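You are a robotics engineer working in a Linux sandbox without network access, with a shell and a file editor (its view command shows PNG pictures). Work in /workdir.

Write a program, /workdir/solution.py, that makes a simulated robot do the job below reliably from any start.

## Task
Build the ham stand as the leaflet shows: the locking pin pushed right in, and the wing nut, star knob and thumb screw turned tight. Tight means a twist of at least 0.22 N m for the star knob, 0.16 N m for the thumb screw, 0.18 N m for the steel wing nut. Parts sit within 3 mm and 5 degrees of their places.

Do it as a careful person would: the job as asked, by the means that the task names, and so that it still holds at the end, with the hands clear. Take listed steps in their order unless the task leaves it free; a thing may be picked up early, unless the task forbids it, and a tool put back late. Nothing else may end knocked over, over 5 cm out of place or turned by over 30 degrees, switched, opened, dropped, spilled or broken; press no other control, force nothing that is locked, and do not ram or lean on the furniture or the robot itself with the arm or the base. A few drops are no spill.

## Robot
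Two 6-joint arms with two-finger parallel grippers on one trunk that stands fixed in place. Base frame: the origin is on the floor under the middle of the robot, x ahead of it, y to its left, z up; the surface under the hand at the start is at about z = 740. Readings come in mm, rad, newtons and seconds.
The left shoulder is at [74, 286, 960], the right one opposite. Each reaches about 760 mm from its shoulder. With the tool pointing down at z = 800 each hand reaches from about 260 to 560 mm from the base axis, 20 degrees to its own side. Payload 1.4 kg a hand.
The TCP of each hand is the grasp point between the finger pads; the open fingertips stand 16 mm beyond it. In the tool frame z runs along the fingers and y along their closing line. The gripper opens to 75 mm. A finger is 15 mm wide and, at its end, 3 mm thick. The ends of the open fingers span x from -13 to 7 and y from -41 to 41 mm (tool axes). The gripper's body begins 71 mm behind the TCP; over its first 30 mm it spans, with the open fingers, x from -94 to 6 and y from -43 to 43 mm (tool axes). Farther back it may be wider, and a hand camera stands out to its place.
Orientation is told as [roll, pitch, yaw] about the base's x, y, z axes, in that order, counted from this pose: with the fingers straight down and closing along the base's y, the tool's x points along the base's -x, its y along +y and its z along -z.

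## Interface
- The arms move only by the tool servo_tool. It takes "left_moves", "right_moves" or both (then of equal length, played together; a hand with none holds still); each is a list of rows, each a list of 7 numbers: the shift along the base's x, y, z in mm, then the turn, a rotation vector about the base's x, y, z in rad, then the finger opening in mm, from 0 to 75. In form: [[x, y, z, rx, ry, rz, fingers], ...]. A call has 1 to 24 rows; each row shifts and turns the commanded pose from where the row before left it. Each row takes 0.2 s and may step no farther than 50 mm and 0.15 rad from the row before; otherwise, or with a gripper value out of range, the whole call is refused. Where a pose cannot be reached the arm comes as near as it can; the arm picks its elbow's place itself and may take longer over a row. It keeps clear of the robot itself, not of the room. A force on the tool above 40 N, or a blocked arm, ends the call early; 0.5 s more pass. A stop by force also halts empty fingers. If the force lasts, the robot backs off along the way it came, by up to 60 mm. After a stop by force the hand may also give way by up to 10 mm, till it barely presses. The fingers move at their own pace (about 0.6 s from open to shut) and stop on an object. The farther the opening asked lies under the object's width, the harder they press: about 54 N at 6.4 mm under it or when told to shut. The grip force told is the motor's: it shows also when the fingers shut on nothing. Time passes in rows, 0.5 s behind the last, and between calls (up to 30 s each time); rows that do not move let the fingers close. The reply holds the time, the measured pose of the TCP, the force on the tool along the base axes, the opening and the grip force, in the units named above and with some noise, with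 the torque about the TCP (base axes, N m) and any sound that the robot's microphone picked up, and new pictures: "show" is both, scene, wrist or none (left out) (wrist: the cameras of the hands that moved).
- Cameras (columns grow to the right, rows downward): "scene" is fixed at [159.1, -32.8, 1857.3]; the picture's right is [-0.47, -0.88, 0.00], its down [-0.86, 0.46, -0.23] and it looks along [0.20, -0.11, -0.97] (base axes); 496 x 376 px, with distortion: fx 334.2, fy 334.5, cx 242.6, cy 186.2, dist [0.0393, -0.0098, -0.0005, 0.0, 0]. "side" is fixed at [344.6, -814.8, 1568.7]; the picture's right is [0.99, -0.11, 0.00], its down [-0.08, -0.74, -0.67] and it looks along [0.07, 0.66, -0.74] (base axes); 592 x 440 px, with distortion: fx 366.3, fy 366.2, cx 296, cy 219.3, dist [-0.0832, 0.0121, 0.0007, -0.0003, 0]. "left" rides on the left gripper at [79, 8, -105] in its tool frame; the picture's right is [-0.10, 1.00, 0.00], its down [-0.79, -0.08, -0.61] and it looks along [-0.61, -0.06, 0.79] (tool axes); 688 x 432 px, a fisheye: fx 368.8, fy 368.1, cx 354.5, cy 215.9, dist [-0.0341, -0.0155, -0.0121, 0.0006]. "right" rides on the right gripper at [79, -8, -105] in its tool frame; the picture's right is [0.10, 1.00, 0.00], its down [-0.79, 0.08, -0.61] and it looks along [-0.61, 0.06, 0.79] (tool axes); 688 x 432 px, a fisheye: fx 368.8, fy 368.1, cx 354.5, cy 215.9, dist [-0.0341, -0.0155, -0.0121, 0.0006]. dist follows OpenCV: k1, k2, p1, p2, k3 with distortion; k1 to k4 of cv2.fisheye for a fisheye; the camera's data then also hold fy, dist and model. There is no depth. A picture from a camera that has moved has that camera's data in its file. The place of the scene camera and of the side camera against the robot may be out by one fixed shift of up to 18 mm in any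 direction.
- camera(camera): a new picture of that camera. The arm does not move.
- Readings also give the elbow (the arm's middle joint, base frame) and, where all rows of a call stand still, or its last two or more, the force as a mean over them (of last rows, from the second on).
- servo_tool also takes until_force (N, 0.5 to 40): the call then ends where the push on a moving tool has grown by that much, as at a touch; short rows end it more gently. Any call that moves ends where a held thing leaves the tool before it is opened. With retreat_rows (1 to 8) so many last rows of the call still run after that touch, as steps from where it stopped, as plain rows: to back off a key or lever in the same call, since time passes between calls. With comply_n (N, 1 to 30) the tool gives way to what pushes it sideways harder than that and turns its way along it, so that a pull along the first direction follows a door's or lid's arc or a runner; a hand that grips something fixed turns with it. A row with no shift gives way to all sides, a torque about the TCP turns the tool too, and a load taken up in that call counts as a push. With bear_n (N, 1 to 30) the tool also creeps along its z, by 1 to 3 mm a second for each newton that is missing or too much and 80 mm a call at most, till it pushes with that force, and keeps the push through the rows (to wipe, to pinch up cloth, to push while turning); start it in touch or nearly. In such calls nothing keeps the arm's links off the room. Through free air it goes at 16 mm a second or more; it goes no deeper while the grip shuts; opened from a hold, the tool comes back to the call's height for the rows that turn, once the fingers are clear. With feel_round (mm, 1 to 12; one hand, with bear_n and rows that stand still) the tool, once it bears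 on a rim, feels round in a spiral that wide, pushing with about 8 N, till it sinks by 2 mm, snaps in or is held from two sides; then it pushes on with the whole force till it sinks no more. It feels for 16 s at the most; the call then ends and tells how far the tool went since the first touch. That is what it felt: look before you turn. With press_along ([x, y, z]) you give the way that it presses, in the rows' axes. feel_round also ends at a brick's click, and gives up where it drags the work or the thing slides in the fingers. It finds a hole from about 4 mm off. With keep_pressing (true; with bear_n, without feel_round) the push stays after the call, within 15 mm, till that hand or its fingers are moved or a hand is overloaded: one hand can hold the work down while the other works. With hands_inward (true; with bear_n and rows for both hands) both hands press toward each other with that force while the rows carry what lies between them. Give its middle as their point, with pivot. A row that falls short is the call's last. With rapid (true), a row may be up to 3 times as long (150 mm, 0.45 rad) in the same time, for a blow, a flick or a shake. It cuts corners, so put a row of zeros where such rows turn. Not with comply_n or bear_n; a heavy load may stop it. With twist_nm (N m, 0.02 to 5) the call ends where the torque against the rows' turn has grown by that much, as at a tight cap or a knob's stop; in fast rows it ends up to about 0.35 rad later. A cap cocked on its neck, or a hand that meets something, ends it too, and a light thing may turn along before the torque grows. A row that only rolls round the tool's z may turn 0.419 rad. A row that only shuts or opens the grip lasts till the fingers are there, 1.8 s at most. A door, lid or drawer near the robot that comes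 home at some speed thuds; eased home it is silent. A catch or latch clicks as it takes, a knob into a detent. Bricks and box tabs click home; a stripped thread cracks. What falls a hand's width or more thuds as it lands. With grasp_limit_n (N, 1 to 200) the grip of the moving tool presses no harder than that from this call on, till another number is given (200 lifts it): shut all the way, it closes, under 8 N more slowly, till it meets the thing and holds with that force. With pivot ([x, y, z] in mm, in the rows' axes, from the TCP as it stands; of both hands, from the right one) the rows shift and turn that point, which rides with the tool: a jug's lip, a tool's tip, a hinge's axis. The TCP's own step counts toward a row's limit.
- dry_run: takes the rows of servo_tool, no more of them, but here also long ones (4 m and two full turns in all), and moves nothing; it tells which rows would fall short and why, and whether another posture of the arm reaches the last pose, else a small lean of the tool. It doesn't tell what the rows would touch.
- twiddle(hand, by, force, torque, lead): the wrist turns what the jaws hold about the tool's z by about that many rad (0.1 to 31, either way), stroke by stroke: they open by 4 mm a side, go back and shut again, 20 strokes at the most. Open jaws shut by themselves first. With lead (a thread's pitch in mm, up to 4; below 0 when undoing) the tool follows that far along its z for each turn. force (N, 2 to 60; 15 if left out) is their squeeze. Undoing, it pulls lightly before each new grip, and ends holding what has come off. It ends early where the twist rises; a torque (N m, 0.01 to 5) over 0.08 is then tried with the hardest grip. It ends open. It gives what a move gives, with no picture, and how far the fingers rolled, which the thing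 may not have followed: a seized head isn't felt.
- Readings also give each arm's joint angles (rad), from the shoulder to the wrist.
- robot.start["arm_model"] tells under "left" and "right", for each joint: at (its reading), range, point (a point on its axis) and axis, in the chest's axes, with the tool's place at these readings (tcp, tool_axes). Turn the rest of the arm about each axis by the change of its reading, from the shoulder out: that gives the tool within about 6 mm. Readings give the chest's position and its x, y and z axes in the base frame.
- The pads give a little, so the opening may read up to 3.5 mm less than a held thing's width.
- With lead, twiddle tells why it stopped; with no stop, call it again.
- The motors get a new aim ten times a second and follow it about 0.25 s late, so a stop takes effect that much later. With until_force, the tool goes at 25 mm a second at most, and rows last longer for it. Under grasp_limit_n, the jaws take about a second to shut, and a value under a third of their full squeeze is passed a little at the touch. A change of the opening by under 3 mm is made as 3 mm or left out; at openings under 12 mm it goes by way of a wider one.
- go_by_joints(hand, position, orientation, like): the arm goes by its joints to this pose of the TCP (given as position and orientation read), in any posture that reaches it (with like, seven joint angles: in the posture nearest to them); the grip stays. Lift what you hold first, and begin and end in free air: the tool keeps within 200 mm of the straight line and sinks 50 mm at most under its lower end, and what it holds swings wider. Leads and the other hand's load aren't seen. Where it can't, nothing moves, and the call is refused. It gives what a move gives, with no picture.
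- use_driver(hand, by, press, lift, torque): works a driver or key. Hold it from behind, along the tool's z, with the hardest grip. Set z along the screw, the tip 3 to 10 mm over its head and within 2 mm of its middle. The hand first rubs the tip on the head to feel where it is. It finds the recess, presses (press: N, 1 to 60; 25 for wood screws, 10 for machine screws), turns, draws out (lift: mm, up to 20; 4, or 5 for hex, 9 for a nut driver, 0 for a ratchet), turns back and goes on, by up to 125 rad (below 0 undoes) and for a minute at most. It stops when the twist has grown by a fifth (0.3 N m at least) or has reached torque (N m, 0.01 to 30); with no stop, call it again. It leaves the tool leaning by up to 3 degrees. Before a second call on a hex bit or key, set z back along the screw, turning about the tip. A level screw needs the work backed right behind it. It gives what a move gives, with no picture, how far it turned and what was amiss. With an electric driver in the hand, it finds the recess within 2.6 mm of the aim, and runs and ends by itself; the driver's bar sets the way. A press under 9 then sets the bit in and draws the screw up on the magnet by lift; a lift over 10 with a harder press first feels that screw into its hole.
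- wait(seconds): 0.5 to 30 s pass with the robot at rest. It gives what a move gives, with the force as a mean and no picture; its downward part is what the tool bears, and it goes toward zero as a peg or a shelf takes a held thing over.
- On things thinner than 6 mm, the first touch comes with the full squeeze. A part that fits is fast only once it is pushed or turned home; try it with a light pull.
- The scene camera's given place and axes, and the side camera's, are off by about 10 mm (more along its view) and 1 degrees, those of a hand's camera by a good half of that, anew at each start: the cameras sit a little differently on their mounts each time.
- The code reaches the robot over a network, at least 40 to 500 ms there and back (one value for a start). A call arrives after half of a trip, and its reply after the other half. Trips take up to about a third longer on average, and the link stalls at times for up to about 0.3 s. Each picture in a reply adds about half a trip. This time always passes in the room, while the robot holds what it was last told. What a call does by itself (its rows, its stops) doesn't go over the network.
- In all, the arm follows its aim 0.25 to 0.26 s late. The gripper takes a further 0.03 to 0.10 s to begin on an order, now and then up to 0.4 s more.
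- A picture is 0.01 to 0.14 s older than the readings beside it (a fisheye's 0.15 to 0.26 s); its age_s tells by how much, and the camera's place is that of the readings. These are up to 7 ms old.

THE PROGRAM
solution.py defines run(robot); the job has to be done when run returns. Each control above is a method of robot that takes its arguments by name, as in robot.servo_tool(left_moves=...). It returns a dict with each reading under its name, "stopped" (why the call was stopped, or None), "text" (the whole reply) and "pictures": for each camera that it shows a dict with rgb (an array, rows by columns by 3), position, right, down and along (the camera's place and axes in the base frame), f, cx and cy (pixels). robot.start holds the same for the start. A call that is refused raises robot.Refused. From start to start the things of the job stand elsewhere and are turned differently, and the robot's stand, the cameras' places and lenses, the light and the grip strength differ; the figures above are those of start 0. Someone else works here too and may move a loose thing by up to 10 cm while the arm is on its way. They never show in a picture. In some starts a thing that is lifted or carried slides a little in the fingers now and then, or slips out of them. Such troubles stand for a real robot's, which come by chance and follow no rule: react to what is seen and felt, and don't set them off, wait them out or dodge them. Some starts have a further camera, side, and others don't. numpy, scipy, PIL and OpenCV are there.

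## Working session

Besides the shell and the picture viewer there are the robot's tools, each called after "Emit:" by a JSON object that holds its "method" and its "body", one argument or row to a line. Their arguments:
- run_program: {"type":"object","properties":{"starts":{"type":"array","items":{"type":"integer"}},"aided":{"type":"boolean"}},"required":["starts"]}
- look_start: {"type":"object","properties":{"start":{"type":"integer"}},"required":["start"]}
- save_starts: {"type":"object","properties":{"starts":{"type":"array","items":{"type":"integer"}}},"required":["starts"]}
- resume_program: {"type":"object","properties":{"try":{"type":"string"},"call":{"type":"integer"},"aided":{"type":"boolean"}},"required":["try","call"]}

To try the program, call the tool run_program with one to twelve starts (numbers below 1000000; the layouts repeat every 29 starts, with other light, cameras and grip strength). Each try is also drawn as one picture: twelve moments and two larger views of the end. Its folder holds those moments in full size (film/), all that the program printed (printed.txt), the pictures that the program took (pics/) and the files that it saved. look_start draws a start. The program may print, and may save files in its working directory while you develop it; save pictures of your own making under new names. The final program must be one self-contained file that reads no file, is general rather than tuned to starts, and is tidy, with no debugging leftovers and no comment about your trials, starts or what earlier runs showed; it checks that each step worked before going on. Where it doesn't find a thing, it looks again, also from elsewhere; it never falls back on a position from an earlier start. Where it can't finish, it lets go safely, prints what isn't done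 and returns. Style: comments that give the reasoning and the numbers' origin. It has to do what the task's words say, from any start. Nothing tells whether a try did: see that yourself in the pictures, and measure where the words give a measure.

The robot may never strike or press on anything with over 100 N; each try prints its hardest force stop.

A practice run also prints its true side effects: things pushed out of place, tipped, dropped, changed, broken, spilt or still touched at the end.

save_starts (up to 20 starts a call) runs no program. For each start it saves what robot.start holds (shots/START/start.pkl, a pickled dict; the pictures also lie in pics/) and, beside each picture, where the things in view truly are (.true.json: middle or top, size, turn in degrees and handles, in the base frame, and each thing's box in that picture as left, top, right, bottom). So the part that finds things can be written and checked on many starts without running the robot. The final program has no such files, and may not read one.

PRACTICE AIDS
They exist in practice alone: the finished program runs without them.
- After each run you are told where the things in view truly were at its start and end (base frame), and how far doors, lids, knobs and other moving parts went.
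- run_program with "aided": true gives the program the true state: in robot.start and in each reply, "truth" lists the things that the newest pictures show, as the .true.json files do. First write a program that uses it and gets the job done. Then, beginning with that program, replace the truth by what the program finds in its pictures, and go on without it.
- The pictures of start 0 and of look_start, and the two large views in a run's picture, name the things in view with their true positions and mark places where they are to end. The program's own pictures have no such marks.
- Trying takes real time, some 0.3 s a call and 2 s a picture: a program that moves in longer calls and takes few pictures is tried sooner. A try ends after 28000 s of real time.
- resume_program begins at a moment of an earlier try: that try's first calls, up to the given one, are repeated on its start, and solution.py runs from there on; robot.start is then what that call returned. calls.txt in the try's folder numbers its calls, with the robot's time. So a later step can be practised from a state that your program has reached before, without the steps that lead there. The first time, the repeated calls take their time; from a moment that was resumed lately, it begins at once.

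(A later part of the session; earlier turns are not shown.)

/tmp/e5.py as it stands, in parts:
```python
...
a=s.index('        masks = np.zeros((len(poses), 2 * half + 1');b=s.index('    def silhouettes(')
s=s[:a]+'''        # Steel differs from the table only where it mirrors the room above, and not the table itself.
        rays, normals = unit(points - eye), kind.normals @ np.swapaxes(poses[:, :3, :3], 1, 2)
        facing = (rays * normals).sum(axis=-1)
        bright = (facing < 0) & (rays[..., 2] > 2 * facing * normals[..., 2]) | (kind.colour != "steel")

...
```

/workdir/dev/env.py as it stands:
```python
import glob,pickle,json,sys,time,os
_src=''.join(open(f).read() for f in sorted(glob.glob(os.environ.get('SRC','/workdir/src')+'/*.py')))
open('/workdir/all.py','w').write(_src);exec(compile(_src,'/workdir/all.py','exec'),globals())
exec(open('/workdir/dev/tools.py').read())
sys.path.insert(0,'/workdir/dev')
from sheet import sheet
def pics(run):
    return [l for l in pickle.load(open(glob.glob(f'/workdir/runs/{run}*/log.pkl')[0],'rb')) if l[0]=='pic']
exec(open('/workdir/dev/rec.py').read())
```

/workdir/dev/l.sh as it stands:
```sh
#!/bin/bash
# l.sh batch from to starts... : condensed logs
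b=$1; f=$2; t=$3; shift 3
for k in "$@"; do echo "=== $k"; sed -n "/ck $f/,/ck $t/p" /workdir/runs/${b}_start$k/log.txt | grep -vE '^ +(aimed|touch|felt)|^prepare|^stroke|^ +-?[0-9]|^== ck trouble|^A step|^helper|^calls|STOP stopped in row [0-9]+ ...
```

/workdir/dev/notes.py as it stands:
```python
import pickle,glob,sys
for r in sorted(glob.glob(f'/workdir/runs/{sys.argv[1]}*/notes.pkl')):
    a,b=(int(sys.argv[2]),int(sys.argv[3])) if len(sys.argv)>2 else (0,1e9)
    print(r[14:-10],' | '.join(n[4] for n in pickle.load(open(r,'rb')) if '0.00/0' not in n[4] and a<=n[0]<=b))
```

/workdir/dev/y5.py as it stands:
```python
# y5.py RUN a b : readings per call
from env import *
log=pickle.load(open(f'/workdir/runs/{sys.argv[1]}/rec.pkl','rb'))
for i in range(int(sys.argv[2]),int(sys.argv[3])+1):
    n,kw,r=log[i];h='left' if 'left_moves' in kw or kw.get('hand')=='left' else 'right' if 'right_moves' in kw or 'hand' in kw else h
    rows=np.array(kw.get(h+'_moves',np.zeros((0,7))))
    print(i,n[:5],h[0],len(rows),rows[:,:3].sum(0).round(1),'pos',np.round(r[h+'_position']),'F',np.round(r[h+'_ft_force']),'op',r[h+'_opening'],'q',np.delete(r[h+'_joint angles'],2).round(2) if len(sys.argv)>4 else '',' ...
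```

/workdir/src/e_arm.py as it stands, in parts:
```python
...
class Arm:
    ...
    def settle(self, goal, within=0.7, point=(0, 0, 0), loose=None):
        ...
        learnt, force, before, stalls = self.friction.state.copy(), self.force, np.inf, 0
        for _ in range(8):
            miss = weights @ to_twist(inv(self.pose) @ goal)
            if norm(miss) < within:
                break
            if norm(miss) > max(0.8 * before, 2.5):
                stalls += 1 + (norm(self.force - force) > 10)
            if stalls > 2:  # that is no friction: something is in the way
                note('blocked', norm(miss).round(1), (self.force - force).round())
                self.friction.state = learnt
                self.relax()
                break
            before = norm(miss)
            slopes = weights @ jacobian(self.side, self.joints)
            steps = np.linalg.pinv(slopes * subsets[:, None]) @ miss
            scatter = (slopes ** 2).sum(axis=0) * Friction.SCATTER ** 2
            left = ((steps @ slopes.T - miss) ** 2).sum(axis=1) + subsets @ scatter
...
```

Emit:
{"method": "run_program", "body": {
  "starts": [100,101,102,103,104,105,106,107,108,109,110,111],
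  "aided": true
}}

```text
start 100: the program ran to its end; ended at 640 s after 233 calls; force stops 0; side effects: none; picture: runs/068_start100/film.png
truly, at the start (base frame, mm): stand board middle [483.0, -39.0, 772.0], turned -101.0 degrees; spiked rest middle [366.0, 333.0, 765.0], turned 14.0 degrees; upright middle [740.0, 240.0, 832.0], turned -100.0 degrees; locking pin middle [304.0, -95.0, 751.0], turned 5.0 degrees; wooden arm middle [466.0, -438.0, 750.0], turned -175.0 degrees; hoof ring middle [541.0, 321.0, 818.0], turned -93.0 degrees; steel wing nut middle [312.0, -11.0, 747.0], turned -110.0 degrees; star knob middle [422.0, -320.0, 751.0], turned -101.0 degrees; thumb screw middle [532.0, 200.0, 748.0], turned 82.0 degrees; pine holder middle [541.0, 326.0, 762.0], turned -93.0 degrees
truly, at the end (base frame, mm): stand board middle [483.0, -39.0, 772.0], turned -101.0 degrees; spiked rest middle [505.0, 74.0, 789.0], turned -101.0 degrees; upright middle [740.0, 240.0, 832.0], turned -100.0 degrees; locking pin middle [304.0, -95.0, 751.0], turned 5.0 degrees; wooden arm middle [466.0, -438.0, 750.0], turned -175.0 degrees; hoof ring middle [541.0, 321.0, 818.0], turned -93.0 degrees; steel wing nut middle [496.0, 28.0, 784.0], turned 79.0 degrees; star knob middle [422.0, -320.0, 751.0], turned -101.0 degrees; thumb screw middle [532.0, 200.0, 748.0], turned 82.0 degrees; leaflet middle [737.0, -73.0, 873.0], turned -91.0 degrees; pine holder middle [541.0, 326.0, 762.0], turned -93.0 degrees
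EXC AttributeError: 'float' object has no attribute 'round'

start 101: the program ran to its end; ended at 4286 s after 1711 calls; force stops 0; side effects: none; picture: runs/068_start101/film.png
truly, at the start (base frame, mm): stand board middle [520.0, -104.0, 772.0], turned -91.0 degrees; spiked rest middle [457.0, 343.0, 765.0], turned -161.0 degrees; upright middle [338.0, 257.0, 832.0], turned 153.0 degrees; locking pin middle [368.0, -237.0, 751.0], turned -91.0 degrees; wooden arm middle [508.0, -425.0, 750.0], turned -164.0 degrees; hoof ring middle [663.0, 278.0, 818.0], turned -56.0 degrees; steel wing nut middle [359.0, 63.0, 747.0], turned -102.0 degrees; star knob middle [380.0, -427.0, 751.0], turned 45.0 degrees; thumb screw middle [352.0, 133.0, 748.0], turned 170.0 degrees
truly, at the end (base frame, mm): stand board middle [521.0, -105.0, 772.0], turned -91.0 degrees; spiked rest middle [524.0, 10.0, 789.0], turned -91.0 degrees; upright middle [519.0, -253.0, 857.0], turned 89.0 degrees; locking pin middle [500.0, -255.0, 784.0], turned -96.0 degrees; wooden arm middle [521.0, -212.0, 923.0], turned -91.0 degrees; hoof ring middle [522.0, -171.0, 966.0], turned -93.0 degrees; steel wing nut middle [522.0, -37.0, 778.0], turned 57.0 degrees; star knob middle [520.0, -252.0, 946.0], turned -16.0 degrees; thumb screw middle [522.0, -170.0, 1013.0], turned -90.0 degrees
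DONE

start 102: the program ran to its end; ended at 2468 s after 929 calls; force stops 0; side effects: none; picture: runs/068_start102/film.png
truly, at the start (base frame, mm): stand board middle [586.0, -65.0, 772.0], turned 88.0 degrees; spiked rest middle [375.0, 326.0, 765.0], turned 100.0 degrees; upright middle [637.0, 393.0, 832.0], turned -179.0 degrees; locking pin middle [384.0, -188.0, 751.0], turned 95.0 degrees; wooden arm middle [555.0, -343.0, 750.0], turned 13.0 degrees; hoof ring middle [536.0, 294.0, 818.0], turned -94.0 degrees; steel wing nut middle [449.0, 43.0, 747.0], turned 37.0 degrees; star knob middle [374.0, -280.0, 751.0], turned -175.0 degrees; thumb screw middle [378.0, -45.0, 748.0], turned 130.0 degrees; pine holder middle [536.0, 299.0, 762.0], turned -94.0 degrees
truly, at the end (base frame, mm): stand board middle [587.0, -66.0, 772.0], turned 88.0 degrees; spiked rest middle [583.0, -181.0, 789.0], turned 89.0 degrees; upright middle [591.0, 84.0, 856.0], turned -93.0 degrees; locking pin middle [445.0, -245.0, 751.0], turned 98.0 degrees; wooden arm middle [555.0, -343.0, 750.0], turned 13.0 degrees; hoof ring middle [544.0, 297.0, 818.0], turned -90.0 degrees; steel wing nut middle [585.0, -134.0, 778.0], turned -128.0 degrees; star knob middle [374.0, -280.0, 751.0], turned -175.0 degrees; thumb screw middle [378.0, -45.0, 748.0], turned 130.0 degrees; pine holder middle [544.0, 302.0, 762.0], turned -90.0 degrees
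GIVING UP 4 attempts in a row have failed

start 103: the program ran to its end; ended at 740 s after 195 calls; force stops 0; side effects: none; picture: runs/068_start103/film.png
truly, at the start (base frame, mm): stand board middle [460.0, -20.0, 772.0], turned -90.0 degrees; spiked rest middle [379.0, 284.0, 765.0], turned 63.0 degrees; upright middle [410.0, 450.0, 832.0], turned -98.0 degrees; locking pin middle [419.0, -325.0, 751.0], turned -4.0 degrees; wooden arm middle [557.0, -309.0, 750.0], turned 134.0 degrees; hoof ring middle [531.0, 334.0, 818.0], turned -89.0 degrees; steel wing nut middle [310.0, 6.0, 747.0], turned -176.0 degrees; star knob middle [491.0, -481.0, 751.0], turned 129.0 degrees; thumb screw middle [593.0, 175.0, 748.0], turned 82.0 degrees; pine holder middle [531.0, 339.0, 762.0], turned -89.0 degrees
truly, at the end (base frame, mm): stand board middle [460.0, -20.0, 772.0], turned -90.0 degrees; spiked rest middle [460.0, 96.0, 789.0], turned -89.0 degrees; upright middle [410.0, 450.0, 832.0], turned -98.0 degrees; locking pin middle [419.0, -325.0, 751.0], turned -4.0 degrees; wooden arm middle [557.0, -309.0, 750.0], turned 134.0 degrees; hoof ring middle [531.0, 334.0, 818.0], turned -89.0 degrees; steel wing nut middle [277.0, -66.0, 747.0], turned -106.0 degrees; star knob middle [491.0, -481.0, 751.0], turned 129.0 degrees; thumb screw middle [593.0, 175.0, 748.0], turned 82.0 degrees; pine holder middle [531.0, 339.0, 762.0], turned -89.0 degrees
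GIVING UP 4 attempts in a row have failed

start 104: the program ran to its end; ended at 3796 s after 1611 calls; force stops 0; side effects: none; picture: runs/068_start104/film.png
truly, at the start (base frame, mm): stand board middle [508.0, -23.0, 772.0], turned -92.0 degrees; spiked rest middle [325.0, 320.0, 765.0], turned 85.0 degrees; upright middle [599.0, 254.0, 832.0], turned -77.0 degrees; locking pin middle [296.0, -251.0, 751.0], turned 154.0 degrees; wooden arm middle [604.0, -312.0, 750.0], turned 79.0 degrees; hoof ring middle [509.0, 328.0, 818.0], turned -88.0 degrees; steel wing nut middle [357.0, 91.0, 747.0], turned 173.0 degrees; star knob middle [464.0, -340.0, 751.0], turned 90.0 degrees; thumb screw middle [313.0, 167.0, 748.0], turned 66.0 degrees; pine holder middle [509.0, 333.0, 762.0], turned -88.0 degrees
truly, at the end (base frame, mm): stand board middle [508.0, -22.0, 772.0], turned -92.0 degrees; spiked rest middle [512.0, 93.0, 789.0], turned -92.0 degrees; upright middle [503.0, -171.0, 857.0], turned -92.0 degrees; locking pin middle [484.0, -171.0, 784.0], turned -93.0 degrees; wooden arm middle [505.0, -130.0, 923.0], turned -93.0 degrees; hoof ring middle [507.0, -89.0, 966.0], turned -96.0 degrees; steel wing nut middle [510.0, 45.0, 778.0], turned 63.0 degrees; star knob middle [503.0, -169.0, 946.0], turned 44.0 degrees; thumb screw middle [507.0, -88.0, 1013.0], turned -85.0 degrees; pine holder middle [509.0, 333.0, 762.0], turned -88.0 degrees
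DONE

start 105: the program ran to its end; ended at 703 s after 249 calls; force stops 0; side effects: jamonero nut is still touched; picture: runs/068_start105/film.png
truly, at the start (base frame, mm): stand board middle [465.0, -157.0, 772.0], turned -90.0 degrees; spiked rest middle [476.0, 244.0, 765.0], turned 51.0 degrees; upright middle [589.0, 44.0, 832.0], turned -11.0 degrees; locking pin middle [384.0, -424.0, 751.0], turned -1.0 degrees; wooden arm middle [479.0, -543.0, 750.0], turned -136.0 degrees; hoof ring middle [639.0, 206.0, 818.0], turned -101.0 degrees; steel wing nut middle [344.0, -83.0, 747.0], turned 120.0 degrees; star knob middle [460.0, -427.0, 751.0], turned 36.0 degrees; thumb screw middle [623.0, -68.0, 748.0], turned -30.0 degrees; pine holder middle [640.0, 211.0, 762.0], turned -101.0 degrees
truly, at the end (base frame, mm): stand board middle [465.0, -157.0, 772.0], turned -90.0 degrees; spiked rest middle [465.0, -43.0, 789.0], turned -89.0 degrees; upright middle [589.0, 44.0, 832.0], turned -11.0 degrees; locking pin middle [384.0, -424.0, 751.0], turned -1.0 degrees; wooden arm middle [479.0, -543.0, 750.0], turned -136.0 degrees; hoof ring middle [639.0, 206.0, 818.0], turned -101.0 degrees; steel wing nut middle [465.0, -89.0, 784.0], turned 94.0 degrees; star knob middle [460.0, -427.0, 751.0], turned 36.0 degrees; thumb screw middle [411.0, 129.0, 748.0], turned -25.0 degrees; leaflet middle [771.0, -148.0, 873.0], turned -89.0 degrees; pine holder middle [640.0, 211.0, 762.0], turned -101.0 degrees
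EXC AttributeError: 'float' object has no attribute 'round'

start 106: the program ran to its end; ended at 1362 s after 484 calls; force stops 0; side effects: jamonero nut is still touched; picture: runs/068_start106/film.png
truly, at the start (base frame, mm): stand board middle [337.0, -146.0, 772.0], turned -94.0 degrees; spiked rest middle [267.0, 179.0, 765.0], turned -13.0 degrees; upright middle [561.0, 379.0, 832.0], turned 75.0 degrees; locking pin middle [182.0, -344.0, 751.0], turned -19.0 degrees; wooden arm middle [443.0, -493.0, 750.0], turned -51.0 degrees; hoof ring middle [457.0, 204.0, 818.0], turned -62.0 degrees; steel wing nut middle [192.0, -62.0, 747.0], turned 74.0 degrees; star knob middle [288.0, -406.0, 751.0], turned -29.0 degrees; thumb screw middle [517.0, 185.0, 779.0], turned -63.0 degrees; leaflet middle [576.0, -154.0, 873.0], turned -86.0 degrees; pine holder middle [454.0, 209.0, 762.0], turned -62.0 degrees
truly, at the end (base frame, mm): stand board middle [337.0, -146.0, 772.0], turned -94.0 degrees; spiked rest middle [346.0, -31.0, 789.0], turned -94.0 degrees; upright middle [561.0, 379.0, 832.0], turned 75.0 degrees; locking pin middle [319.0, 98.0, 751.0], turned -100.0 degrees; wooden arm middle [443.0, -493.0, 750.0], turned -51.0 degrees; hoof ring middle [457.0, 204.0, 818.0], turned -62.0 degrees; steel wing nut middle [342.0, -78.0, 779.0], turned 99.0 degrees; star knob middle [288.0, -406.0, 751.0], turned -29.0 degrees; thumb screw middle [517.0, 185.0, 779.0], turned -63.0 degrees; leaflet middle [576.0, -154.0, 873.0], turned -86.0 degrees; pine holder middle [454.0, 209.0, 762.0], turned -62.0 degrees
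EXC AttributeError: 'float' object has no attribute 'round'

start 107: the program ran to its end; ended at 1308 s after 520 calls; force stops 0; side effects: jamonero nut is still touched; picture: runs/068_start107/film.png
truly, at the start (base frame, mm): stand board middle [474.0, -22.0, 772.0], turned -99.0 degrees; spiked rest middle [353.0, 296.0, 765.0], turned 143.0 degrees; upright middle [622.0, 102.0, 832.0], turned -94.0 degrees; locking pin middle [304.0, -347.0, 751.0], turned 87.0 degrees; wooden arm middle [463.0, -449.0, 750.0], turned 123.0 degrees; hoof ring middle [510.0, 363.0, 818.0], turned -100.0 degrees; steel wing nut middle [291.0, 99.0, 747.0], turned -57.0 degrees; star knob middle [370.0, -406.0, 751.0], turned -103.0 degrees; thumb screw middle [628.0, 201.0, 748.0], turned 12.0 degrees; pine holder middle [510.0, 368.0, 762.0], turned -100.0 degrees
truly, at the end (base frame, mm): stand board middle [474.0, -21.0, 772.0], turned -99.0 degrees; spiked rest middle [492.0, 92.0, 789.0], turned -99.0 degrees; upright middle [622.0, 102.0, 832.0], turned -94.0 degrees; locking pin middle [304.0, -347.0, 751.0], turned 87.0 degrees; wooden arm middle [463.0, -449.0, 750.0], turned 123.0 degrees; hoof ring middle [510.0, 363.0, 818.0], turned -100.0 degrees; steel wing nut middle [485.0, 46.0, 778.0], turned -129.0 degrees; star knob middle [370.0, -406.0, 751.0], turned -103.0 degrees; thumb screw middle [628.0, 201.0, 748.0], turned 12.0 degrees; pine holder middle [510.0, 368.0, 762.0], turned -100.0 degrees; leaflet middle [791.0, -39.0, 873.0], turned -94.0 degrees
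EXC AttributeError: 'float' object has no attribute 'round'

start 108: the program ran to its end; ended at 825 s after 303 calls; force stops 0; side effects: none; picture: runs/068_start108/film.png
truly, at the start (base frame, mm): stand board middle [484.0, -108.0, 772.0], turned -91.0 degrees; spiked rest middle [360.0, 304.0, 765.0], turned -125.0 degrees; upright middle [727.0, 254.0, 832.0], turned 91.0 degrees; locking pin middle [361.0, -422.0, 751.0], turned -48.0 degrees; wooden arm middle [584.0, -382.0, 750.0], turned -170.0 degrees; hoof ring middle [511.0, 284.0, 818.0], turned -91.0 degrees; steel wing nut middle [285.0, 145.0, 747.0], turned 86.0 degrees; star knob middle [435.0, -519.0, 751.0], turned 23.0 degrees; thumb screw middle [482.0, 145.0, 772.0], turned 26.0 degrees; pine holder middle [511.0, 289.0, 762.0], turned -91.0 degrees
truly, at the end (base frame, mm): stand board middle [485.0, -107.0, 772.0], turned -91.0 degrees; spiked rest middle [487.0, 8.0, 789.0], turned -91.0 degrees; upright middle [727.0, 254.0, 832.0], turned 91.0 degrees; locking pin middle [361.0, -422.0, 751.0], turned -48.0 degrees; wooden arm middle [584.0, -382.0, 750.0], turned -170.0 degrees; hoof ring middle [511.0, 284.0, 818.0], turned -91.0 degrees; steel wing nut middle [486.0, -39.0, 781.0], turned 8.0 degrees; star knob middle [435.0, -519.0, 751.0], turned 23.0 degrees; thumb screw middle [482.0, 145.0, 772.0], turned 26.0 degrees; leaflet middle [778.0, -80.0, 873.0], turned -80.0 degrees; pine holder middle [511.0, 289.0, 762.0], turned -91.0 degrees
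EXC AttributeError: 'float' object has no attribute 'round'

start 109: the program ran to its end; ended at 1759 s after 664 calls; force stops 0; side effects: none; picture: runs/068_start109/film.png
truly, at the start (base frame, mm): stand board middle [427.0, -17.0, 772.0], turned 92.0 degrees; spiked rest middle [356.0, 316.0, 765.0], turned 95.0 degrees; upright middle [608.0, 82.0, 832.0], turned -35.0 degrees; locking pin middle [272.0, -278.0, 751.0], turned 148.0 degrees; wooden arm middle [598.0, -362.0, 750.0], turned 159.0 degrees; hoof ring middle [592.0, 263.0, 818.0], turned -85.0 degrees; steel wing nut middle [294.0, -6.0, 747.0], turned 116.0 degrees; star knob middle [362.0, -293.0, 751.0], turned -83.0 degrees; thumb screw middle [482.0, 307.0, 748.0], turned 177.0 degrees; pine holder middle [591.0, 268.0, 762.0], turned -85.0 degrees
truly, at the end (base frame, mm): stand board middle [427.0, -17.0, 772.0], turned 92.0 degrees; spiked rest middle [432.0, -132.0, 789.0], turned 92.0 degrees; upright middle [608.0, 82.0, 832.0], turned -35.0 degrees; locking pin middle [272.0, -278.0, 751.0], turned 148.0 degrees; wooden arm middle [598.0, -362.0, 750.0], turned 159.0 degrees; hoof ring middle [592.0, 263.0, 818.0], turned -85.0 degrees; steel wing nut middle [430.0, -85.0, 778.0], turned -123.0 degrees; star knob middle [362.0, -293.0, 751.0], turned -83.0 degrees; thumb screw middle [482.0, 307.0, 748.0], turned 177.0 degrees; pine holder middle [591.0, 268.0, 762.0], turned -85.0 degrees
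EXC

start 110: the program ran to its end; ended at 718 s after 264 calls; force stops 0; side effects: none; picture: runs/068_start110/film.png
truly, at the start (base frame, mm): stand board middle [457.0, -8.0, 772.0], turned 75.0 degrees; spiked rest middle [330.0, 403.0, 765.0], turned 150.0 degrees; upright middle [573.0, 246.0, 832.0], turned 85.0 degrees; locking pin middle [245.0, -111.0, 751.0], turned -178.0 degrees; wooden arm middle [482.0, -301.0, 750.0], turned 148.0 degrees; hoof ring middle [485.0, 360.0, 818.0], turned -90.0 degrees; steel wing nut middle [266.0, 110.0, 747.0], turned -53.0 degrees; star knob middle [323.0, -334.0, 751.0], turned 95.0 degrees; thumb screw middle [335.0, 264.0, 748.0], turned 24.0 degrees; pine holder middle [485.0, 365.0, 762.0], turned -90.0 degrees; leaflet middle [711.0, 118.0, 873.0], turned -90.0 degrees
truly, at the end (base frame, mm): stand board middle [457.0, -8.0, 772.0], turned 75.0 degrees; spiked rest middle [428.0, -119.0, 789.0], turned 75.0 degrees; upright middle [573.0, 246.0, 832.0], turned 85.0 degrees; locking pin middle [245.0, -111.0, 751.0], turned -178.0 degrees; wooden arm middle [482.0, -301.0, 750.0], turned 148.0 degrees; hoof ring middle [485.0, 360.0, 818.0], turned -90.0 degrees; steel wing nut middle [440.0, -74.0, 783.0], turned 176.0 degrees; star knob middle [323.0, -334.0, 751.0], turned 95.0 degrees; thumb screw middle [335.0, 264.0, 748.0], turned 24.0 degrees; leaflet middle [711.0, 118.0, 873.0], turned -90.0 degrees; pine holder middle [485.0, 365.0, 762.0], turned -90.0 degrees
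EXC AttributeError: 'float' object has no attribute 'round'

start 111: the program ran to its end; ended at 1621 s after 598 calls; force stops 0; side effects: none; picture: runs/068_start111/film.png
truly, at the start (base frame, mm): stand board middle [460.0, -139.0, 772.0], turned -87.0 degrees; spiked rest middle [296.0, 189.0, 765.0], turned 76.0 degrees; upright middle [561.0, 145.0, 832.0], turned -37.0 degrees; locking pin middle [305.0, -259.0, 751.0], turned 41.0 degrees; wooden arm middle [457.0, -445.0, 750.0], turned -105.0 degrees; hoof ring middle [468.0, 244.0, 818.0], turned -99.0 degrees; steel wing nut middle [259.0, -61.0, 747.0], turned -103.0 degrees; star knob middle [310.0, -502.0, 751.0], turned 153.0 degrees; thumb screw middle [457.0, 180.0, 779.0], turned -99.0 degrees; pine holder middle [469.0, 249.0, 762.0], turned -99.0 degrees; leaflet middle [749.0, -122.0, 873.0], turned -100.0 degrees
truly, at the end (base frame, mm): stand board middle [461.0, -138.0, 772.0], turned -87.0 degrees; spiked rest middle [454.0, -23.0, 789.0], turned -88.0 degrees; upright middle [561.0, 145.0, 832.0], turned -37.0 degrees; locking pin middle [305.0, -259.0, 751.0], turned 41.0 degrees; wooden arm middle [457.0, -445.0, 750.0], turned -105.0 degrees; hoof ring middle [468.0, 244.0, 818.0], turned -99.0 degrees; steel wing nut middle [385.0, 73.0, 750.0], turned -137.0 degrees; star knob middle [310.0, -502.0, 751.0], turned 153.0 degrees; thumb screw middle [457.0, 180.0, 779.0], turned -99.0 degrees; pine holder middle [469.0, 249.0, 762.0], turned -99.0 degrees
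GIVING UP 4 attempts in a row have failed
```

```bash
cd /workdir; sed -i "s/note('blocked', norm(miss).round(1),/note('blocked', round(norm(miss), 1), miss.round(1),/" src/e_arm.py; for k in 100 105 106 107 108 109 110; do echo "== $k"; tail -4 runs/068_start$k/log.txt | cut -c1-250; done; cat runs/068_start109/printed.txt | tail -5
```

```text
== 100
sink 0 [7.3 0.5] lowest 6.0 wing nut in board [-67.5   1.1  44. ] yaw -180 tilt 3 foot [773.0, 796.0]
[222] t=1212 wing nut in board [-68.2  -0.   44. ] yaw -180 tilt 0 foot [773.0, 794.0] == ck placed1 call 222
settle:1148 < close_on:2144 < grip:2648 < stroke:2656 < finish:2692 < attempt:2466 < persist:2737 < build:2767 < run:2959 < run:2939 AttributeError("'float' object has no attribute 'round'")
calls 234 pics 0 real 1227 robot 340 clock 639.9
== 105
sink 0 [7.3 0.9] lowest 6.0 wing nut in board [-67.   0.  45.] yaw -176 tilt 4 foot [773.0, 796.0]
[240] t=1228 wing nut in board [-68.   0.  44.] yaw -176 tilt 0 foot [773.0, 794.0] == ck placed1 call 240
settle:1148 < close_on:2144 < grip:2648 < stroke:2656 < finish:2692 < attempt:2466 < persist:2737 < build:2767 < run:2959 < run:2939 AttributeError("'float' object has no attribute 'round'")
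calls 250 pics 0 real 1247 robot 381 clock 703.2
== 106
 -0.04 34.9 
stroke right 178 lean 0 op 2.7 4.47 [1.4 0.3] 0.03 0.01 -0.01 0.02 -0.02 0.03 0.00 0.05 2.5 
settle:1148 < close_on:2144 < grip:2648 < stroke:2656 < finish:2692 < attempt:2466 < persist:2737 < build:2767 < run:2959 < run:2939 AttributeError("'float' object has no attribute 'round'")
calls 485 pics 0 real 1865 robot 680 clock 1362.1
== 107
stroke left 34 lean 8 op 2.5 6.4 [0.3 0.2] 0.08 0.06 0.11 0.09 0.09 0.05 0.09 2.5 
stroke left 34 lean 8 op 2.5 6.49 [0. 0.] 0.12 0.13 0.11 0.14 0.15 0.14 0.17 0.17 0.17 0.18 0.20 0.20 0.22 2.5 
settle:1148 < close_on:2144 < grip:2648 < stroke:2656 < finish:2692 < attempt:2466 < persist:2737 < build:2767 < run:2959 < run:2939 AttributeError("'float' object has no attribute 'round'")
calls 521 pics 0 real 1613 robot 702 clock 1307.5
== 108
stroke right 143 lean 8 op 34.9 1.33 [4.6 0. ] 0.02 34.9 
stroke right 178 lean 8 op 34.9 1.73 [4.7 0.3] 0.00 34.9 
settle:1148 < close_on:2144 < grip:2648 < stroke:2656 < finish:2692 < attempt:2466 < persist:2737 < build:2767 < run:2959 < run:2939 AttributeError("'float' object has no attribute 'round'")
calls 304 pics 0 real 1248 robot 462 clock 825.2
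== 109
stroke right 34 lean 8 op 34.8 6.09 [0.1 0.3] 0.33 0.35 34.8 TIGHT
[634] t=1858  == ck begin2 call 634
candidates:1777 < find:1876 < locate:1701 < bring:2288 < fit:2407 < attempt:2465 < persist:2737 < build:2767 < run:2959 < run:2939 error("OpenCV(4.12.0) :-1: error: (-5:Bad argument) in function 'blur'\n> Overload resolution failed:\n>  - src is not 
calls 665 pics 0 real 1899 robot 829 clock 1758.9
== 110
stroke right 178 lean 0 op 34.6 1.2 [5.  0.2]  [252] STOP stopped in row 5 (right hand): the torque grew by the amount asked; the commanded pose is now the measured one
 -0.08 34.6 
settle:1148 < close_on:2144 < grip:2648 < stroke:2656 < finish:2692 < attempt:2466 < persist:2737 < build:2767 < run:2959 < run:2939 AttributeError("'float' object has no attribute 'round'")
calls 265 pics 0 real 1237 robot 380 clock 718.2
EXC 
```

```bash
cd /workdir; W=170 dev/l.sh 068 begin1 XX 103 111; W=170 dev/l.sh 068 begin3 XX 102
```

```text
=== 103
[126] t=847  begin1 call 126
confirm 2 2 [13.]
leg 4.6 right w 36 spot
  [143] STOP stopped in row 24 (right hand): the held thing left the tool; the commanded pose is now the measured one
[145] TROUBLE the has slipped out of the hand feel < send < timed < follow < travel < go < set_down < fetch < bring
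confirm board 2 2 [269.9 -51.7]
confirm 2 2 [30.2]
[167] TROUBLE no hand can take the choose < fetch < bring
confirm board 2 2 [249.6 -43.6]
confirm 2 2 [20.5]
[179] TROUBLE no hand can take the choose < fetch < bring
confirm board 2 2 [276.   -1.1]
confirm 2 2 [23.6]
[193] TROUBLE no hand can take the choose < fetch < bring
GIVING UP 4 attempts in a row have failed
=== 111
[137] t=749  begin1 call 137
confirm 2 2 [15.4]
leg 7.9 left w 36 spot
confirm 2 2 [25.8]
leg 8.9 left w 35.4 spot
confirm 2 2 [34.8]
leg 8.8 right w 35.4 spot
confirm 2 2 [35.8]
leg 9.3 right w 35.4 spot
confirm 2 2 [16.4]
leg 9.7 right w 35.4 spot
confirm 2 2 [22.]
[266] TROUBLE the does not get into a good grip fetch < bring
confirm board 2 2 [320.  -45.8]
confirm 2 2 [25.6]
leg 9.0 right w 35.4 spot
confirm 2 2 [24.3]
leg 8.3 right w 36 skew 0.21 spot
confirm 2 2 [30.3]
[329] TROUBLE no hand can take the choose < fetch < bring
confirm board 2 2 [327.4 -59.3]
confirm 2 2 [27.1]
leg 9.0 left w 35.4 spot
confirm 2 2 [20.6]
leg 9.3 left w 35.4 spot
confirm 2 2 [25.1]
leg 10.1 left w 35.4 spot
confirm 2 2 [29.4]
leg 9.0 left w 35.4 spot
confirm 2 2 [15.8]
leg 9.5 left w 35.4 spot
confirm 2 2 [32.9]
[470] TROUBLE the does not get into a good grip fetch < bring
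confirm board 2 2 [297.3  -0.3]
confirm 2 2 [28.1]
leg 10.1 left w 35.4 spot
confirm 2 2 [30.2]
leg 10.5 left w 35.4 spot
confirm 2 2 [26.6]
leg 10.6 left w 35.4 spot
confirm 2 2 [23.1]
leg 8.9 left w 36 spot
confirm 2 2 [23.1]
leg 8.8 left w 36 skew 0.42 spot
  [595] STOP stopped in row 24 (left hand): the held thing left the tool; the commanded pose is now the measured one
[597] TROUBLE the has slipped out of the hand feel < send < timed < follow < travel < go < set_down < fetch < bring
GIVING UP 4 attempts in a row have failed
=== 102
[884] t=2150  begin3 call 884
swing options [((inf), 0)]
confirm locking pin 2 2 [23.4]
[888] TROUBLE no hand reaches the place of the locking pin bring < bring < fit < attempt
confirm board 2 2 [242.6  14.9]
swing options [((inf), 0)]
confirm locking pin 2 2 [73.9]
[903] TROUBLE no hand reaches the place of the locking pin bring < bring < fit < attempt
confirm board 2 2 [317.5  -9.3]
swing options [((inf), 0)]
confirm locking pin 2 2 [75.5]
[917] TROUBLE no hand reaches the place of the locking pin bring < bring < fit < attempt
confirm board 2 2 [267.3 -30.1]
swing options [((inf), 0)]
confirm locking pin 2 2 [66.8]
[928] TROUBLE no hand reaches the place of the locking pin bring < bring < fit < attempt
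GIVING UP 4 attempts in a row have failed
```

```bash
cd /workdir; export OMP_NUM_THREADS=1; python dev/y5.py 068_start100 223 233; python dev/y5.py 068_start105 241 249;  python dev/y5.py 068_start106 476 484; python dev/y5.py 068_start107 512 520; python dev/y5.py 068_start108 296 303; python dev/y5.py 068_start110 255 264
```

```text
223 servo r 24 [-118.2 -307.9  159. ] pos [ 323. -368.  984.] F [-0.  0. -1.] op 0.0 q   
224 servo r 7 [-65.4 -14.5  34.3] pos [ 254. -382. 1019.] F [-0.  0. -2.] op 0.0 q   
225 servo l 6 [  3.7   5.2 -14.9] pos [485.  25. 835.] F [-5.  2. -0.] op 51.7 q   
226 servo l 2 [ 1.5 -2.5  9.4] pos [486.  24. 836.] F [ 1. -2.  0.] op 51.7 q  PIC 
227 servo l 8 [ 10.3   3.3 -53.9] pos [496.  25. 795.] F [-1.  1.  0.] op 51.7 q   
228 servo l 3 [ 1.1 -8.2 13.6] pos [496.  23. 796.] F [-2.  2. -0.] op 51.7 q   
229 servo l 3 [ -6.6   5.3 -14.5] pos [495.  23. 792.] F [-4.  2.  1.] op 51.7 q   
230 servo l 3 [ 8.7 -5.4 29.2] pos [496.  22. 796.] F [-0. -0. -1.] op 51.7 q   
231 servo l 3 [-10.5   6.8 -21.9] pos [492.  25. 790.] F [ 3. -2.  0.] op 51.7 q   
232 servo l 3 [12.3 -8.  20.4] pos [497.  22. 796.] F [ 2. -3. -1.] op 51.7 q   
233 servo l 3 [-10.5   6.8 -18.9] pos [494.  24. 792.] F [ 1. -1. -0.] op 51.7 q   
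241 servo l 24 [-177.8  462.7  186.8] pos [ 276.  379. 1014.] F [ 2. -0.  0.] op 51.7 q   
242 servo l 3 [-17.8   2.8   2.5] pos [ 257.  381. 1017.] F [2. 0. 2.] op 51.7 q   
243 servo r 24 [ 21.6 110.4 -39.3] pos [458. -76. 828.] F [-4. -2. -0.] op 19.0 q   
244 servo r 2 [-0.5  2.6 -1.4] pos [458. -76. 827.] F [-4. -2.  1.] op 19.0 q   
245 servo r 2 [ 1.8 -0.3  7.9] pos [459. -76. 828.] F [-2. -2.  0.] op 19.0 q  PIC 
246 servo r 7 [ -1.   -4.6 -37.4] pos [456. -80. 799.] F [2. 3. 4.] op 18.9 q   
247 servo r 4 [  1.5   5.8 -13.8] pos [456. -79. 798.] F [-5. -2.  5.] op 18.8 q   
248 servo r 3 [ 1.2  2.1 -4. ] pos [456. -79. 797.] F [-5. -3.  7.] op 18.8 q   
249 servo r 3 [ 1.   1.3 -2.6] pos [456. -79. 797.] F [-4. -2.  8.] op 18.7 q   
476 servo r 1 [-2.2 -1.2 -4.1] pos [342. -88. 786.] F [ 1.  1. -0.] op 2.5 q   
477 servo r 2 [0. 0. 0.] pos [340. -89. 786.] F [0. 1. 1.] op 18.5 q   
478 servo r 10 [ 4.6 -1.1 49.2] pos [339. -91. 825.] F [-0.  1. -2.] op 18.5 q   
479 servo r 24 [-34.9   2.  -11.3] pos [309. -89. 826.] F [-3. -4.  1.] op 18.5 q   
480 servo r 16 [33.7 27.8  0.2] pos [345. -63. 827.] F [-1. -2.  0.] op 18.5 q   
481 servo r 2 [ 0.4 -0.9  4.8] pos [345. -63. 827.] F [1. 1. 0.] op 18.5 q  PIC 
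482 servo r 7 [-10.   -3.  -50.2] pos [339. -62. 795.] F [ 1. -0.  5.] op 18.3 q   
483 servo r 4 [ 9.9  4.6 -2. ] pos [340. -63. 795.] F [-1. -2.  7.] op 18.3 q   
484 servo r 4 [ 0.4  2.6 -3.7] pos [340. -63. 795.] F [-4. -2. 11.] op 18.2 q   
512 servo l 1 [-0.6 -5.8 -7.8] pos [477.  35. 784.] F [ 2. -1.  0.] op 2.5 q   
513 servo l 2 [0. 0. 0.] pos [478.  35. 784.] F [-3.  1.  1.] op 18.5 q   
514 servo l 10 [ 9.1  3.6 55.4] pos [480.  42. 819.] F [ 0. -0. -2.] op 18.5 q   
515 servo l 24 [-45.9  18.9 -19.6] pos [438.  58. 827.] F [-3.  2.  0.] op 18.5 q   
516 servo l 23 [59.9 -6.6 21.8] pos [492.  52. 828.] F [ 2. -2. -2.] op 18.5 q   
517 servo l 2 [-11.5   0.2 -16.3] pos [491.  51. 827.] F [ 1. -1. -0.] op 18.5 q  PIC 
518 servo l 8 [ -3.2  10.1 -45.2] pos [485.  59. 794.] F [ 2. -2.  6.] op 18.5 q   
519 servo l 4 [  2.9   0.4 -19.2] pos [485.  59. 793.] F [-6.  3.  8.] op 18.2 q   
520 servo l 4 [ 0.1  0.6 -9.9] pos [485.  58. 792.] F [-4.  2. 12.] op 18.2 q   
296 servo r 19 [42.3  4.9 -5. ] pos [489. -39. 832.] F [-4. -4. -1.] op 51.8 q   
297 servo r 2 [ 1.  -5.  12.1] pos [490. -41. 832.] F [-2.  0. -1.] op 51.8 q  PIC 
298 servo r 8 [ -7.9   0.7 -55.2] pos [480. -42. 787.] F [-5. -3.  0.] op 51.8 q   
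299 servo r 3 [16.2  3.4 32.4] pos [489. -39. 796.] F [ 3.  2. -1.] op 51.8 q   
300 servo r 3 [-14.9  -4.6 -32.3] pos [488. -38. 794.] F [-2. -2.  1.] op 51.8 q   
301 servo r 3 [-4.  -5.1 -1.7] pos [484. -40. 791.] F [-0.  1.  1.] op 51.8 q   
302 servo r 3 [ 7.7  4.9 -0. ] pos [484. -41. 786.] F [-4. -3.  0.] op 51.8 q   
303 servo r 3 [ 8.4  6.1 30.9] pos [489. -37. 798.] F [ 4.  4. -1.] op 51.8 q   
255 servo r 1 [-0.   1.9  1.6] pos [439. -65. 794.] F [-2. -2.  0.] op 34.6 q   
256 servo r 2 [0. 0. 0.] pos [439. -65. 794.] F [ 1. -0. -0.] op 51.8 q   
257 servo r 10 [ 7.1  0.7 56.6] pos [441. -66. 835.] F [-2.  0. -2.] op 51.8 q   
258 servo r 6 [ -9.7   4.1 -26.9] pos [438. -59. 832.] F [-3. -3. -1.] op 51.8 q   
259 servo r 2 [1.7 0.9 7.6] pos [439. -60. 833.] F [1. 1. 0.] op 51.8 q  PIC 
260 servo r 8 [ -2.4 -11.1 -42.1] pos [436. -68. 791.] F [ 2.  2. -0.] op 51.8 q   
261 servo r 3 [ 7.7  9.1 14.6] pos [437. -67. 791.] F [-0.  0. -1.] op 51.8 q   
262 servo r 3 [-0.2 -0.6 -7.4] pos [441. -64. 794.] F [-2. -1.  0.] op 51.8 q   
263 servo r 3 [-11.9  -8.8 -16.3] pos [439. -64. 793.] F [ 1. -0.  1.] op 51.8 q   
264 servo r 3 [1.4 1.4 7.7] pos [435. -68. 790.] F [2. 1. 1.] op 51.8 q   
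```

```bash
cd /workdir; export OMP_NUM_THREADS=1; cat dev/show.py | head -40; python dev/notes.py 068_start106 470 484;  python dev/notes.py 068_start107 500 520; python dev/notes.py 068_start105 240 250; ls runs/068_start106/film
```

```text
# show.py RUN [kind] call... : overlays of the fits at these calls
from env import *
run=glob.glob(f'/workdir/runs/{sys.argv[1]}*')[0];RP=Replay(sys.argv[1]+'*');log=RP.all;N=pickle.load(open(run+'/notes.pkl','rb'));K=all_kinds();out=[]
MM=lambda n: fingers(float(n[4:])) if n.startswith('fing') else K[n].model
args=sys.argv[2:];focus=None;cols=3;size=(480,400);pad=25;thin=1
while args and not args[0].isdigit():
    a=args.pop(0)
    if a=='big': cols=2;size=(720,560)
    elif a=='full': focus='full';cols=2;size=(688,432)
    elif a.startswith('pad'): pad=int(a[3:])
    elif a=='raw': thin=10**6
    else: focus=a
for c in map(int,args):
    notes={n[2]:n for n in N if n[0]==c}
    for name,p in RP.undo(log[c][2])['pictures'].items():
        v=View(p);items=[]
        for n in notes.values():
            items.append((MM(n[2]),n[3],[(fingers(round(n[6]*2)/2),n[5],.5)]+[(MM(o[2]),o[3],-.3) for o in notes.values() if o is not n]))
        crop=(0,0,688,432) if focus=='full' or not items else None
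        for n,it in zip(notes.values(),items):
            if focus and focus in n[2]:
                A=Edges(v,*it,2).pixels
                if len(A): crop=(*np.maximum(A.min(0)-pad,0).astype(int),*np.minimum(A.max(0)+pad,v.size).astype(int))
        out.append(overlay(v,items,crop=crop,size=size,thin=thin,label=f'{c} '+' '.join(n[4].split(':')[1].split(' d')[0] for n in notes.values())))
sheet(out,min(cols,len(out)))
068_start106 r481:oard 0.65/462/1 d0.6/0.1 | r481: nut 0.28/66/1 d1.2/3.5 | r481: nut 0.45/58/1 d2.1/1.6
068_start107 l517:oard 0.62/590/1 d0.5/0.2 | l517: nut 0.33/63/1 d0.2/1.3 | l517: nut 0.35/63/1 d0.7/1.2
068_start105 r240:oard 0.61/655/2 d1.2/0.2 | r240:fing 0.60/70/9 d1.6/0.2 | r240: nut 0.35/47/1 d2.2/0.2 | r240: nut 0.42/47/1 d1.2/3.5 | r245:oard 0.49/444/6 d1.5/0.3 | r245: nut 0.43/75/0 d0.4/0.5 | r245: nut 0.43/75/0 d0.4/0.5
00_0s.png
01_35s.png
02_78s.png
03_120s.png
04_175s.png
05_288s.png
06_456s.png
07_655s.png
08_858s.png
09_1006s.png
10_1177s.png
11_1362s.png
```

```bash
cd /workdir; export OMP_NUM_THREADS=1; python dev/show.py 068_start106 nut pad60 481; cp v/a.png v/b1.png; python dev/show.py 068_start107 nut pad60 517; cp v/a.png v/b2.png; python dev/show.py 068_start105 nut pad60 245; cp v/a.png v/b3.png; python -c "
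import cv2,numpy as np
cv2.imwrite('v/a.png',np.hstack([cv2.imread(f'v/b{i}.png') for i in (1,2,3)]))"
```

```text
(no output)
```

View /workdir/v/a.png

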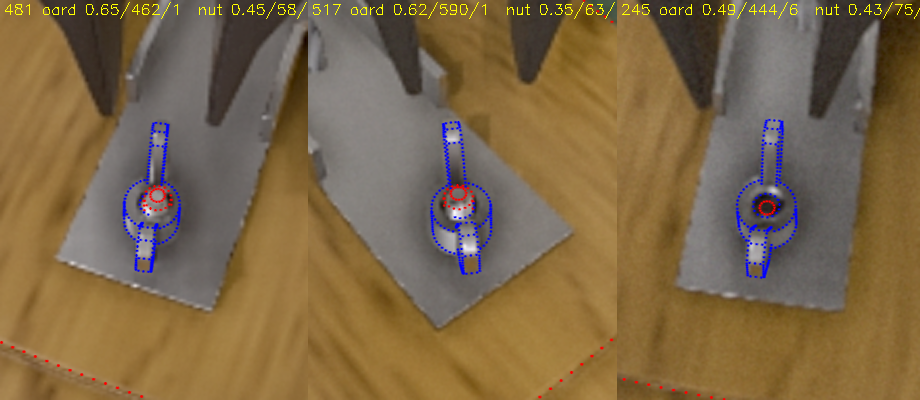

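```bash
cd /workdir; export OMP_NUM_THREADS=1; grep stroke runs/068_start106/log.txt | cut -c1-120 | tail -8; python dev/y5.py 068_start106 440 484 | cut -c1-100; grep stroke runs/068_start107/log.txt | cut -c1-120 | tail -8;
```

```text
stroke right 183 lean 0 op 34.9 1.7 [4.3 0. ] 0.00 34.9 
stroke right 183 lean 0 op 34.9 2.21 [3.9 0.2] -0.01 34.9 
stroke right 183 lean 8 op 34.9 2.72 [3.3 0. ] 0.00 34.9 
stroke right 178 lean 0 op 34.9 3.22 [3.2 0.2] -0.01 34.9 
stroke right 183 lean 8 op 34.9 3.72 [2.3 0. ] 0.00 34.9 
stroke right 178 lean 0 op 34.9 4.22 [1.9 0.2]  [453] STOP stopped in row 21 (right hand): the torque grew by the amount
stroke right 178 lean 0 op 2.7 4.47 [1.4 0.3] 0.03 0.01 -0.01 0.02 -0.02 0.03 0.00 0.05 2.5 
settle:1148 < close_on:2144 < grip:2648 < stroke:2656 < finish:2692 < attempt:2466 < persist:2737 < build:2767 < run:295
440 servo r 2 [0. 0. 0.] pos [346. -73. 791.] F [-0.  2. -0.] op 34.9 q   
441 servo r 24 [-2.  -0.7  2.9] pos [342. -78. 788.] F [ 2.  1. -1.] op 34.9 q   
442 servo r 15 [-4.4  2.8 -3.7] pos [340. -74. 787.] F [ 1. -1.  0.] op 34.9 q   
443 servo r 1 [-2.2 -0.6 -3.2] pos [339. -74. 787.] F [-1. -0.  1.] op 34.9 q   
444 servo r 2 [0. 0. 0.] pos [339. -74. 787.] F [-0. -0. -1.] op 51.8 q   
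445 servo r 10 [ 6.7 -4.1 49.3] pos [342. -80. 826.] F [-0.  0. -2.] op 51.8 q   
446 servo r 24 [-37.4 -10.1 -14.1] pos [309. -87. 826.] F [-2. -1. -0.] op 51.8 q   
447 servo r 17 [37.8 16.   2.9] pos [347. -73. 830.] F [-1. -3. -0.] op 51.8 q   
448 servo r 2 [ 0.3 -0.7  4.4] pos [347. -73. 830.] F [ 1. -0. -0.] op 51.8 q  PIC 
449 servo r 8 [ -8.7  -5.2 -50.4] pos [344. -75. 790.] F [ 0. -0.  0.] op 51.8 q   
450 servo r 3 [11.7  4.2  9.1] pos [346. -75. 789.] F [-2.  0. -0.] op 51.8 q   
451 servo r 3 [-1.3  0.9  0.1] pos [348. -74. 789.] F [ 0. -1. -0.] op 51.8 q   
452 servo r 2 [0. 0. 0.] pos [347. -74. 789.] F [1. 0. 0.] op 34.9 q   
453 servo r 24 [-0.9 -6.1  3.2] pos [343. -77. 787.] F [-1.  2.  2.] op 34.9 q   stopped in row 21 (
454 wait r 0 [0. 0. 0.] pos [343. -77. 787.] F [-1.  1. -0.] op 34.9 q   
455 go_by r 0 [0. 0. 0.] pos [343. -77. 787.] F [0. 0. 0.] op 34.9 q   
456 servo r 1 [-0.3 -1.   0.8] pos [343. -77. 787.] F [ 0. -0.  0.] op 34.9 q   
457 servo r 2 [0. 0. 0.] pos [342. -78. 786.] F [2. 1. 0.] op 51.8 q   
458 servo r 10 [ 3.2  2.3 50.2] pos [340. -80. 825.] F [-1. -0. -1.] op 51.8 q   
459 servo r 22 [ 0.3 21.7  2.9] pos [345. -60. 832.] F [ 0. -1. -0.] op 18.8 q   
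460 servo r 2 [ -1.1  -7.2 -10.2] pos [346. -60. 832.] F [1. 1. 1.] op 18.8 q  PIC 
461 servo r 8 [ -5.   -2.  -52.2] pos [344. -60. 787.] F [ 1. -0.  2.] op 18.8 q   
462 servo r 3 [ 6.3  3.5 17.3] pos [344. -61. 787.] F [ 1.  2. -1.] op 18.8 q   
463 servo r 3 [-0.5 -0.1  1.6] pos [345. -61. 788.] F [ 1.  1. -1.] op 18.8 q   
464 servo r 3 [ 1.  -0.5  0.6] pos [344. -61. 788.] F [ 1.  2. -2.] op 18.8 q   
465 servo r 3 [1.4 2.1 0.3] pos [345. -60. 790.] F [ 2.  1. -0.] op 18.8 q   
466 servo r 2 [0. 0. 0.] pos [346. -60. 790.] F [-0. -1. -0.] op 2.7 q   
467 servo r 4 [ -4.2  -6.5 -14.4] pos [345. -62. 789.] F [-4. -3.  1.] op 2.7 q   
468 servo r 4 [ 0.6 -0.  -0. ] pos [346. -62. 789.] F [-4. -3.  1.] op 2.7 q   
469 servo r 4 [ 0.6 -0.1 -0. ] pos [346. -62. 789.] F [-2. -3.  2.] op 2.7 q   
470 servo r 5 [ 1.6 -0.3 -0.1] pos [348. -62. 789.] F [-4. -2.  2.] op 2.7 q   
471 servo r 5 [ 1.5 -0.6 -0.1] pos [349. -63. 789.] F [-3. -2. -0.] op 2.7 q   
472 servo r 5 [ 1.5 -0.7 -0.1] pos [350. -64. 788.] F [-5. -3.  0.] op 2.7 q   
473 servo r 5 [ 1.3 -0.9 -0.1] pos [352. -65. 788.] F [-3. -1.  0.] op 2.7 q   
474 servo r 24 [  6.3 -21.    9.2] pos [354. -84. 787.] F [1. 2. 1.] op 2.5 q   
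475 servo r 14 [-15.2  -0.1  -2. ] pos [342. -88. 786.] F [ 1.  2. -1.] op 2.5 q   
476 servo r 1 [-2.2 -1.2 -4.1] pos [342. -88. 786.] F [ 1.  1. -0.] op 2.5 q   
477 servo r 2 [0. 0. 0.] pos [340. -89. 786.] F [0. 1. 1.] op 18.5 q   
478 servo r 10 [ 4.6 -1.1 49.2] pos [339. -91. 825.] F [-0.  1. -2.] op 18.5 q   
479 servo r 24 [-34.9   2.  -11.3] pos [309. -89. 826.] F [-3. -4.  1.] op 18.5 q   
480 servo r 16 [33.7 27.8  0.2] pos [345. -63. 827.] F [-1. -2.  0.] op 18.5 q   
481 servo r 2 [ 0.4 -0.9  4.8] pos [345. -63. 827.] F [1. 1. 0.] op 18.5 q  PIC 
482 servo r 7 [-10.   -3.  -50.2] pos [339. -62. 795.] F [ 1. -0.  5.] op 18.3 q   
483 servo r 4 [ 9.9  4.6 -2. ] pos [340. -63. 795.] F [-1. -2.  7.] op 18.3 q   
484 servo r 4 [ 0.4  2.6 -3.7] pos [340. -63. 795.] F [-4. -2. 11.] op 18.2 q   
stroke left 183 lean 8 op 35.0 5.37 [0.8 0.1] -0.01 35.0 
stroke left 86 lean 8 op 34.8 5.87 [0.3 0.1] -0.00 0.00 0.01 0.01 0.05 -0.03 -0.00 0.02 0.01 0.05 0.02 -0.03 0.02 34.8 
stroke left 34 lean 8 op 34.8 6.12 [0.4 0.2] -0.00 -0.01 -0.02 0.01 0.00 34.8 
stroke left 34 lean 8 op 34.8 6.23 [0. 0.] 0.01 0.04 0.01 0.00 -0.02 34.8 
stroke left 34 lean 15 op 2.2 6.3 [0.1 0.1] -0.01 0.03 -0.01 0.01 -0.04 2.2 
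stroke left 34 lean 8 op 2.5 6.4 [0.3 0.2] 0.08 0.06 0.11 0.09 0.09 0.05 0.09 2.5 
stroke left 34 lean 8 op 2.5 6.49 [0. 0.] 0.12 0.13 0.11 0.14 0.15 0.14 0.17 0.17 0.17 0.18 0.20 0.20 0.22 2.5 
settle:1148 < close_on:2144 < grip:2648 < stroke:2656 < finish:2692 < attempt:2466 < persist:2737 < build:2767 < run:295
```

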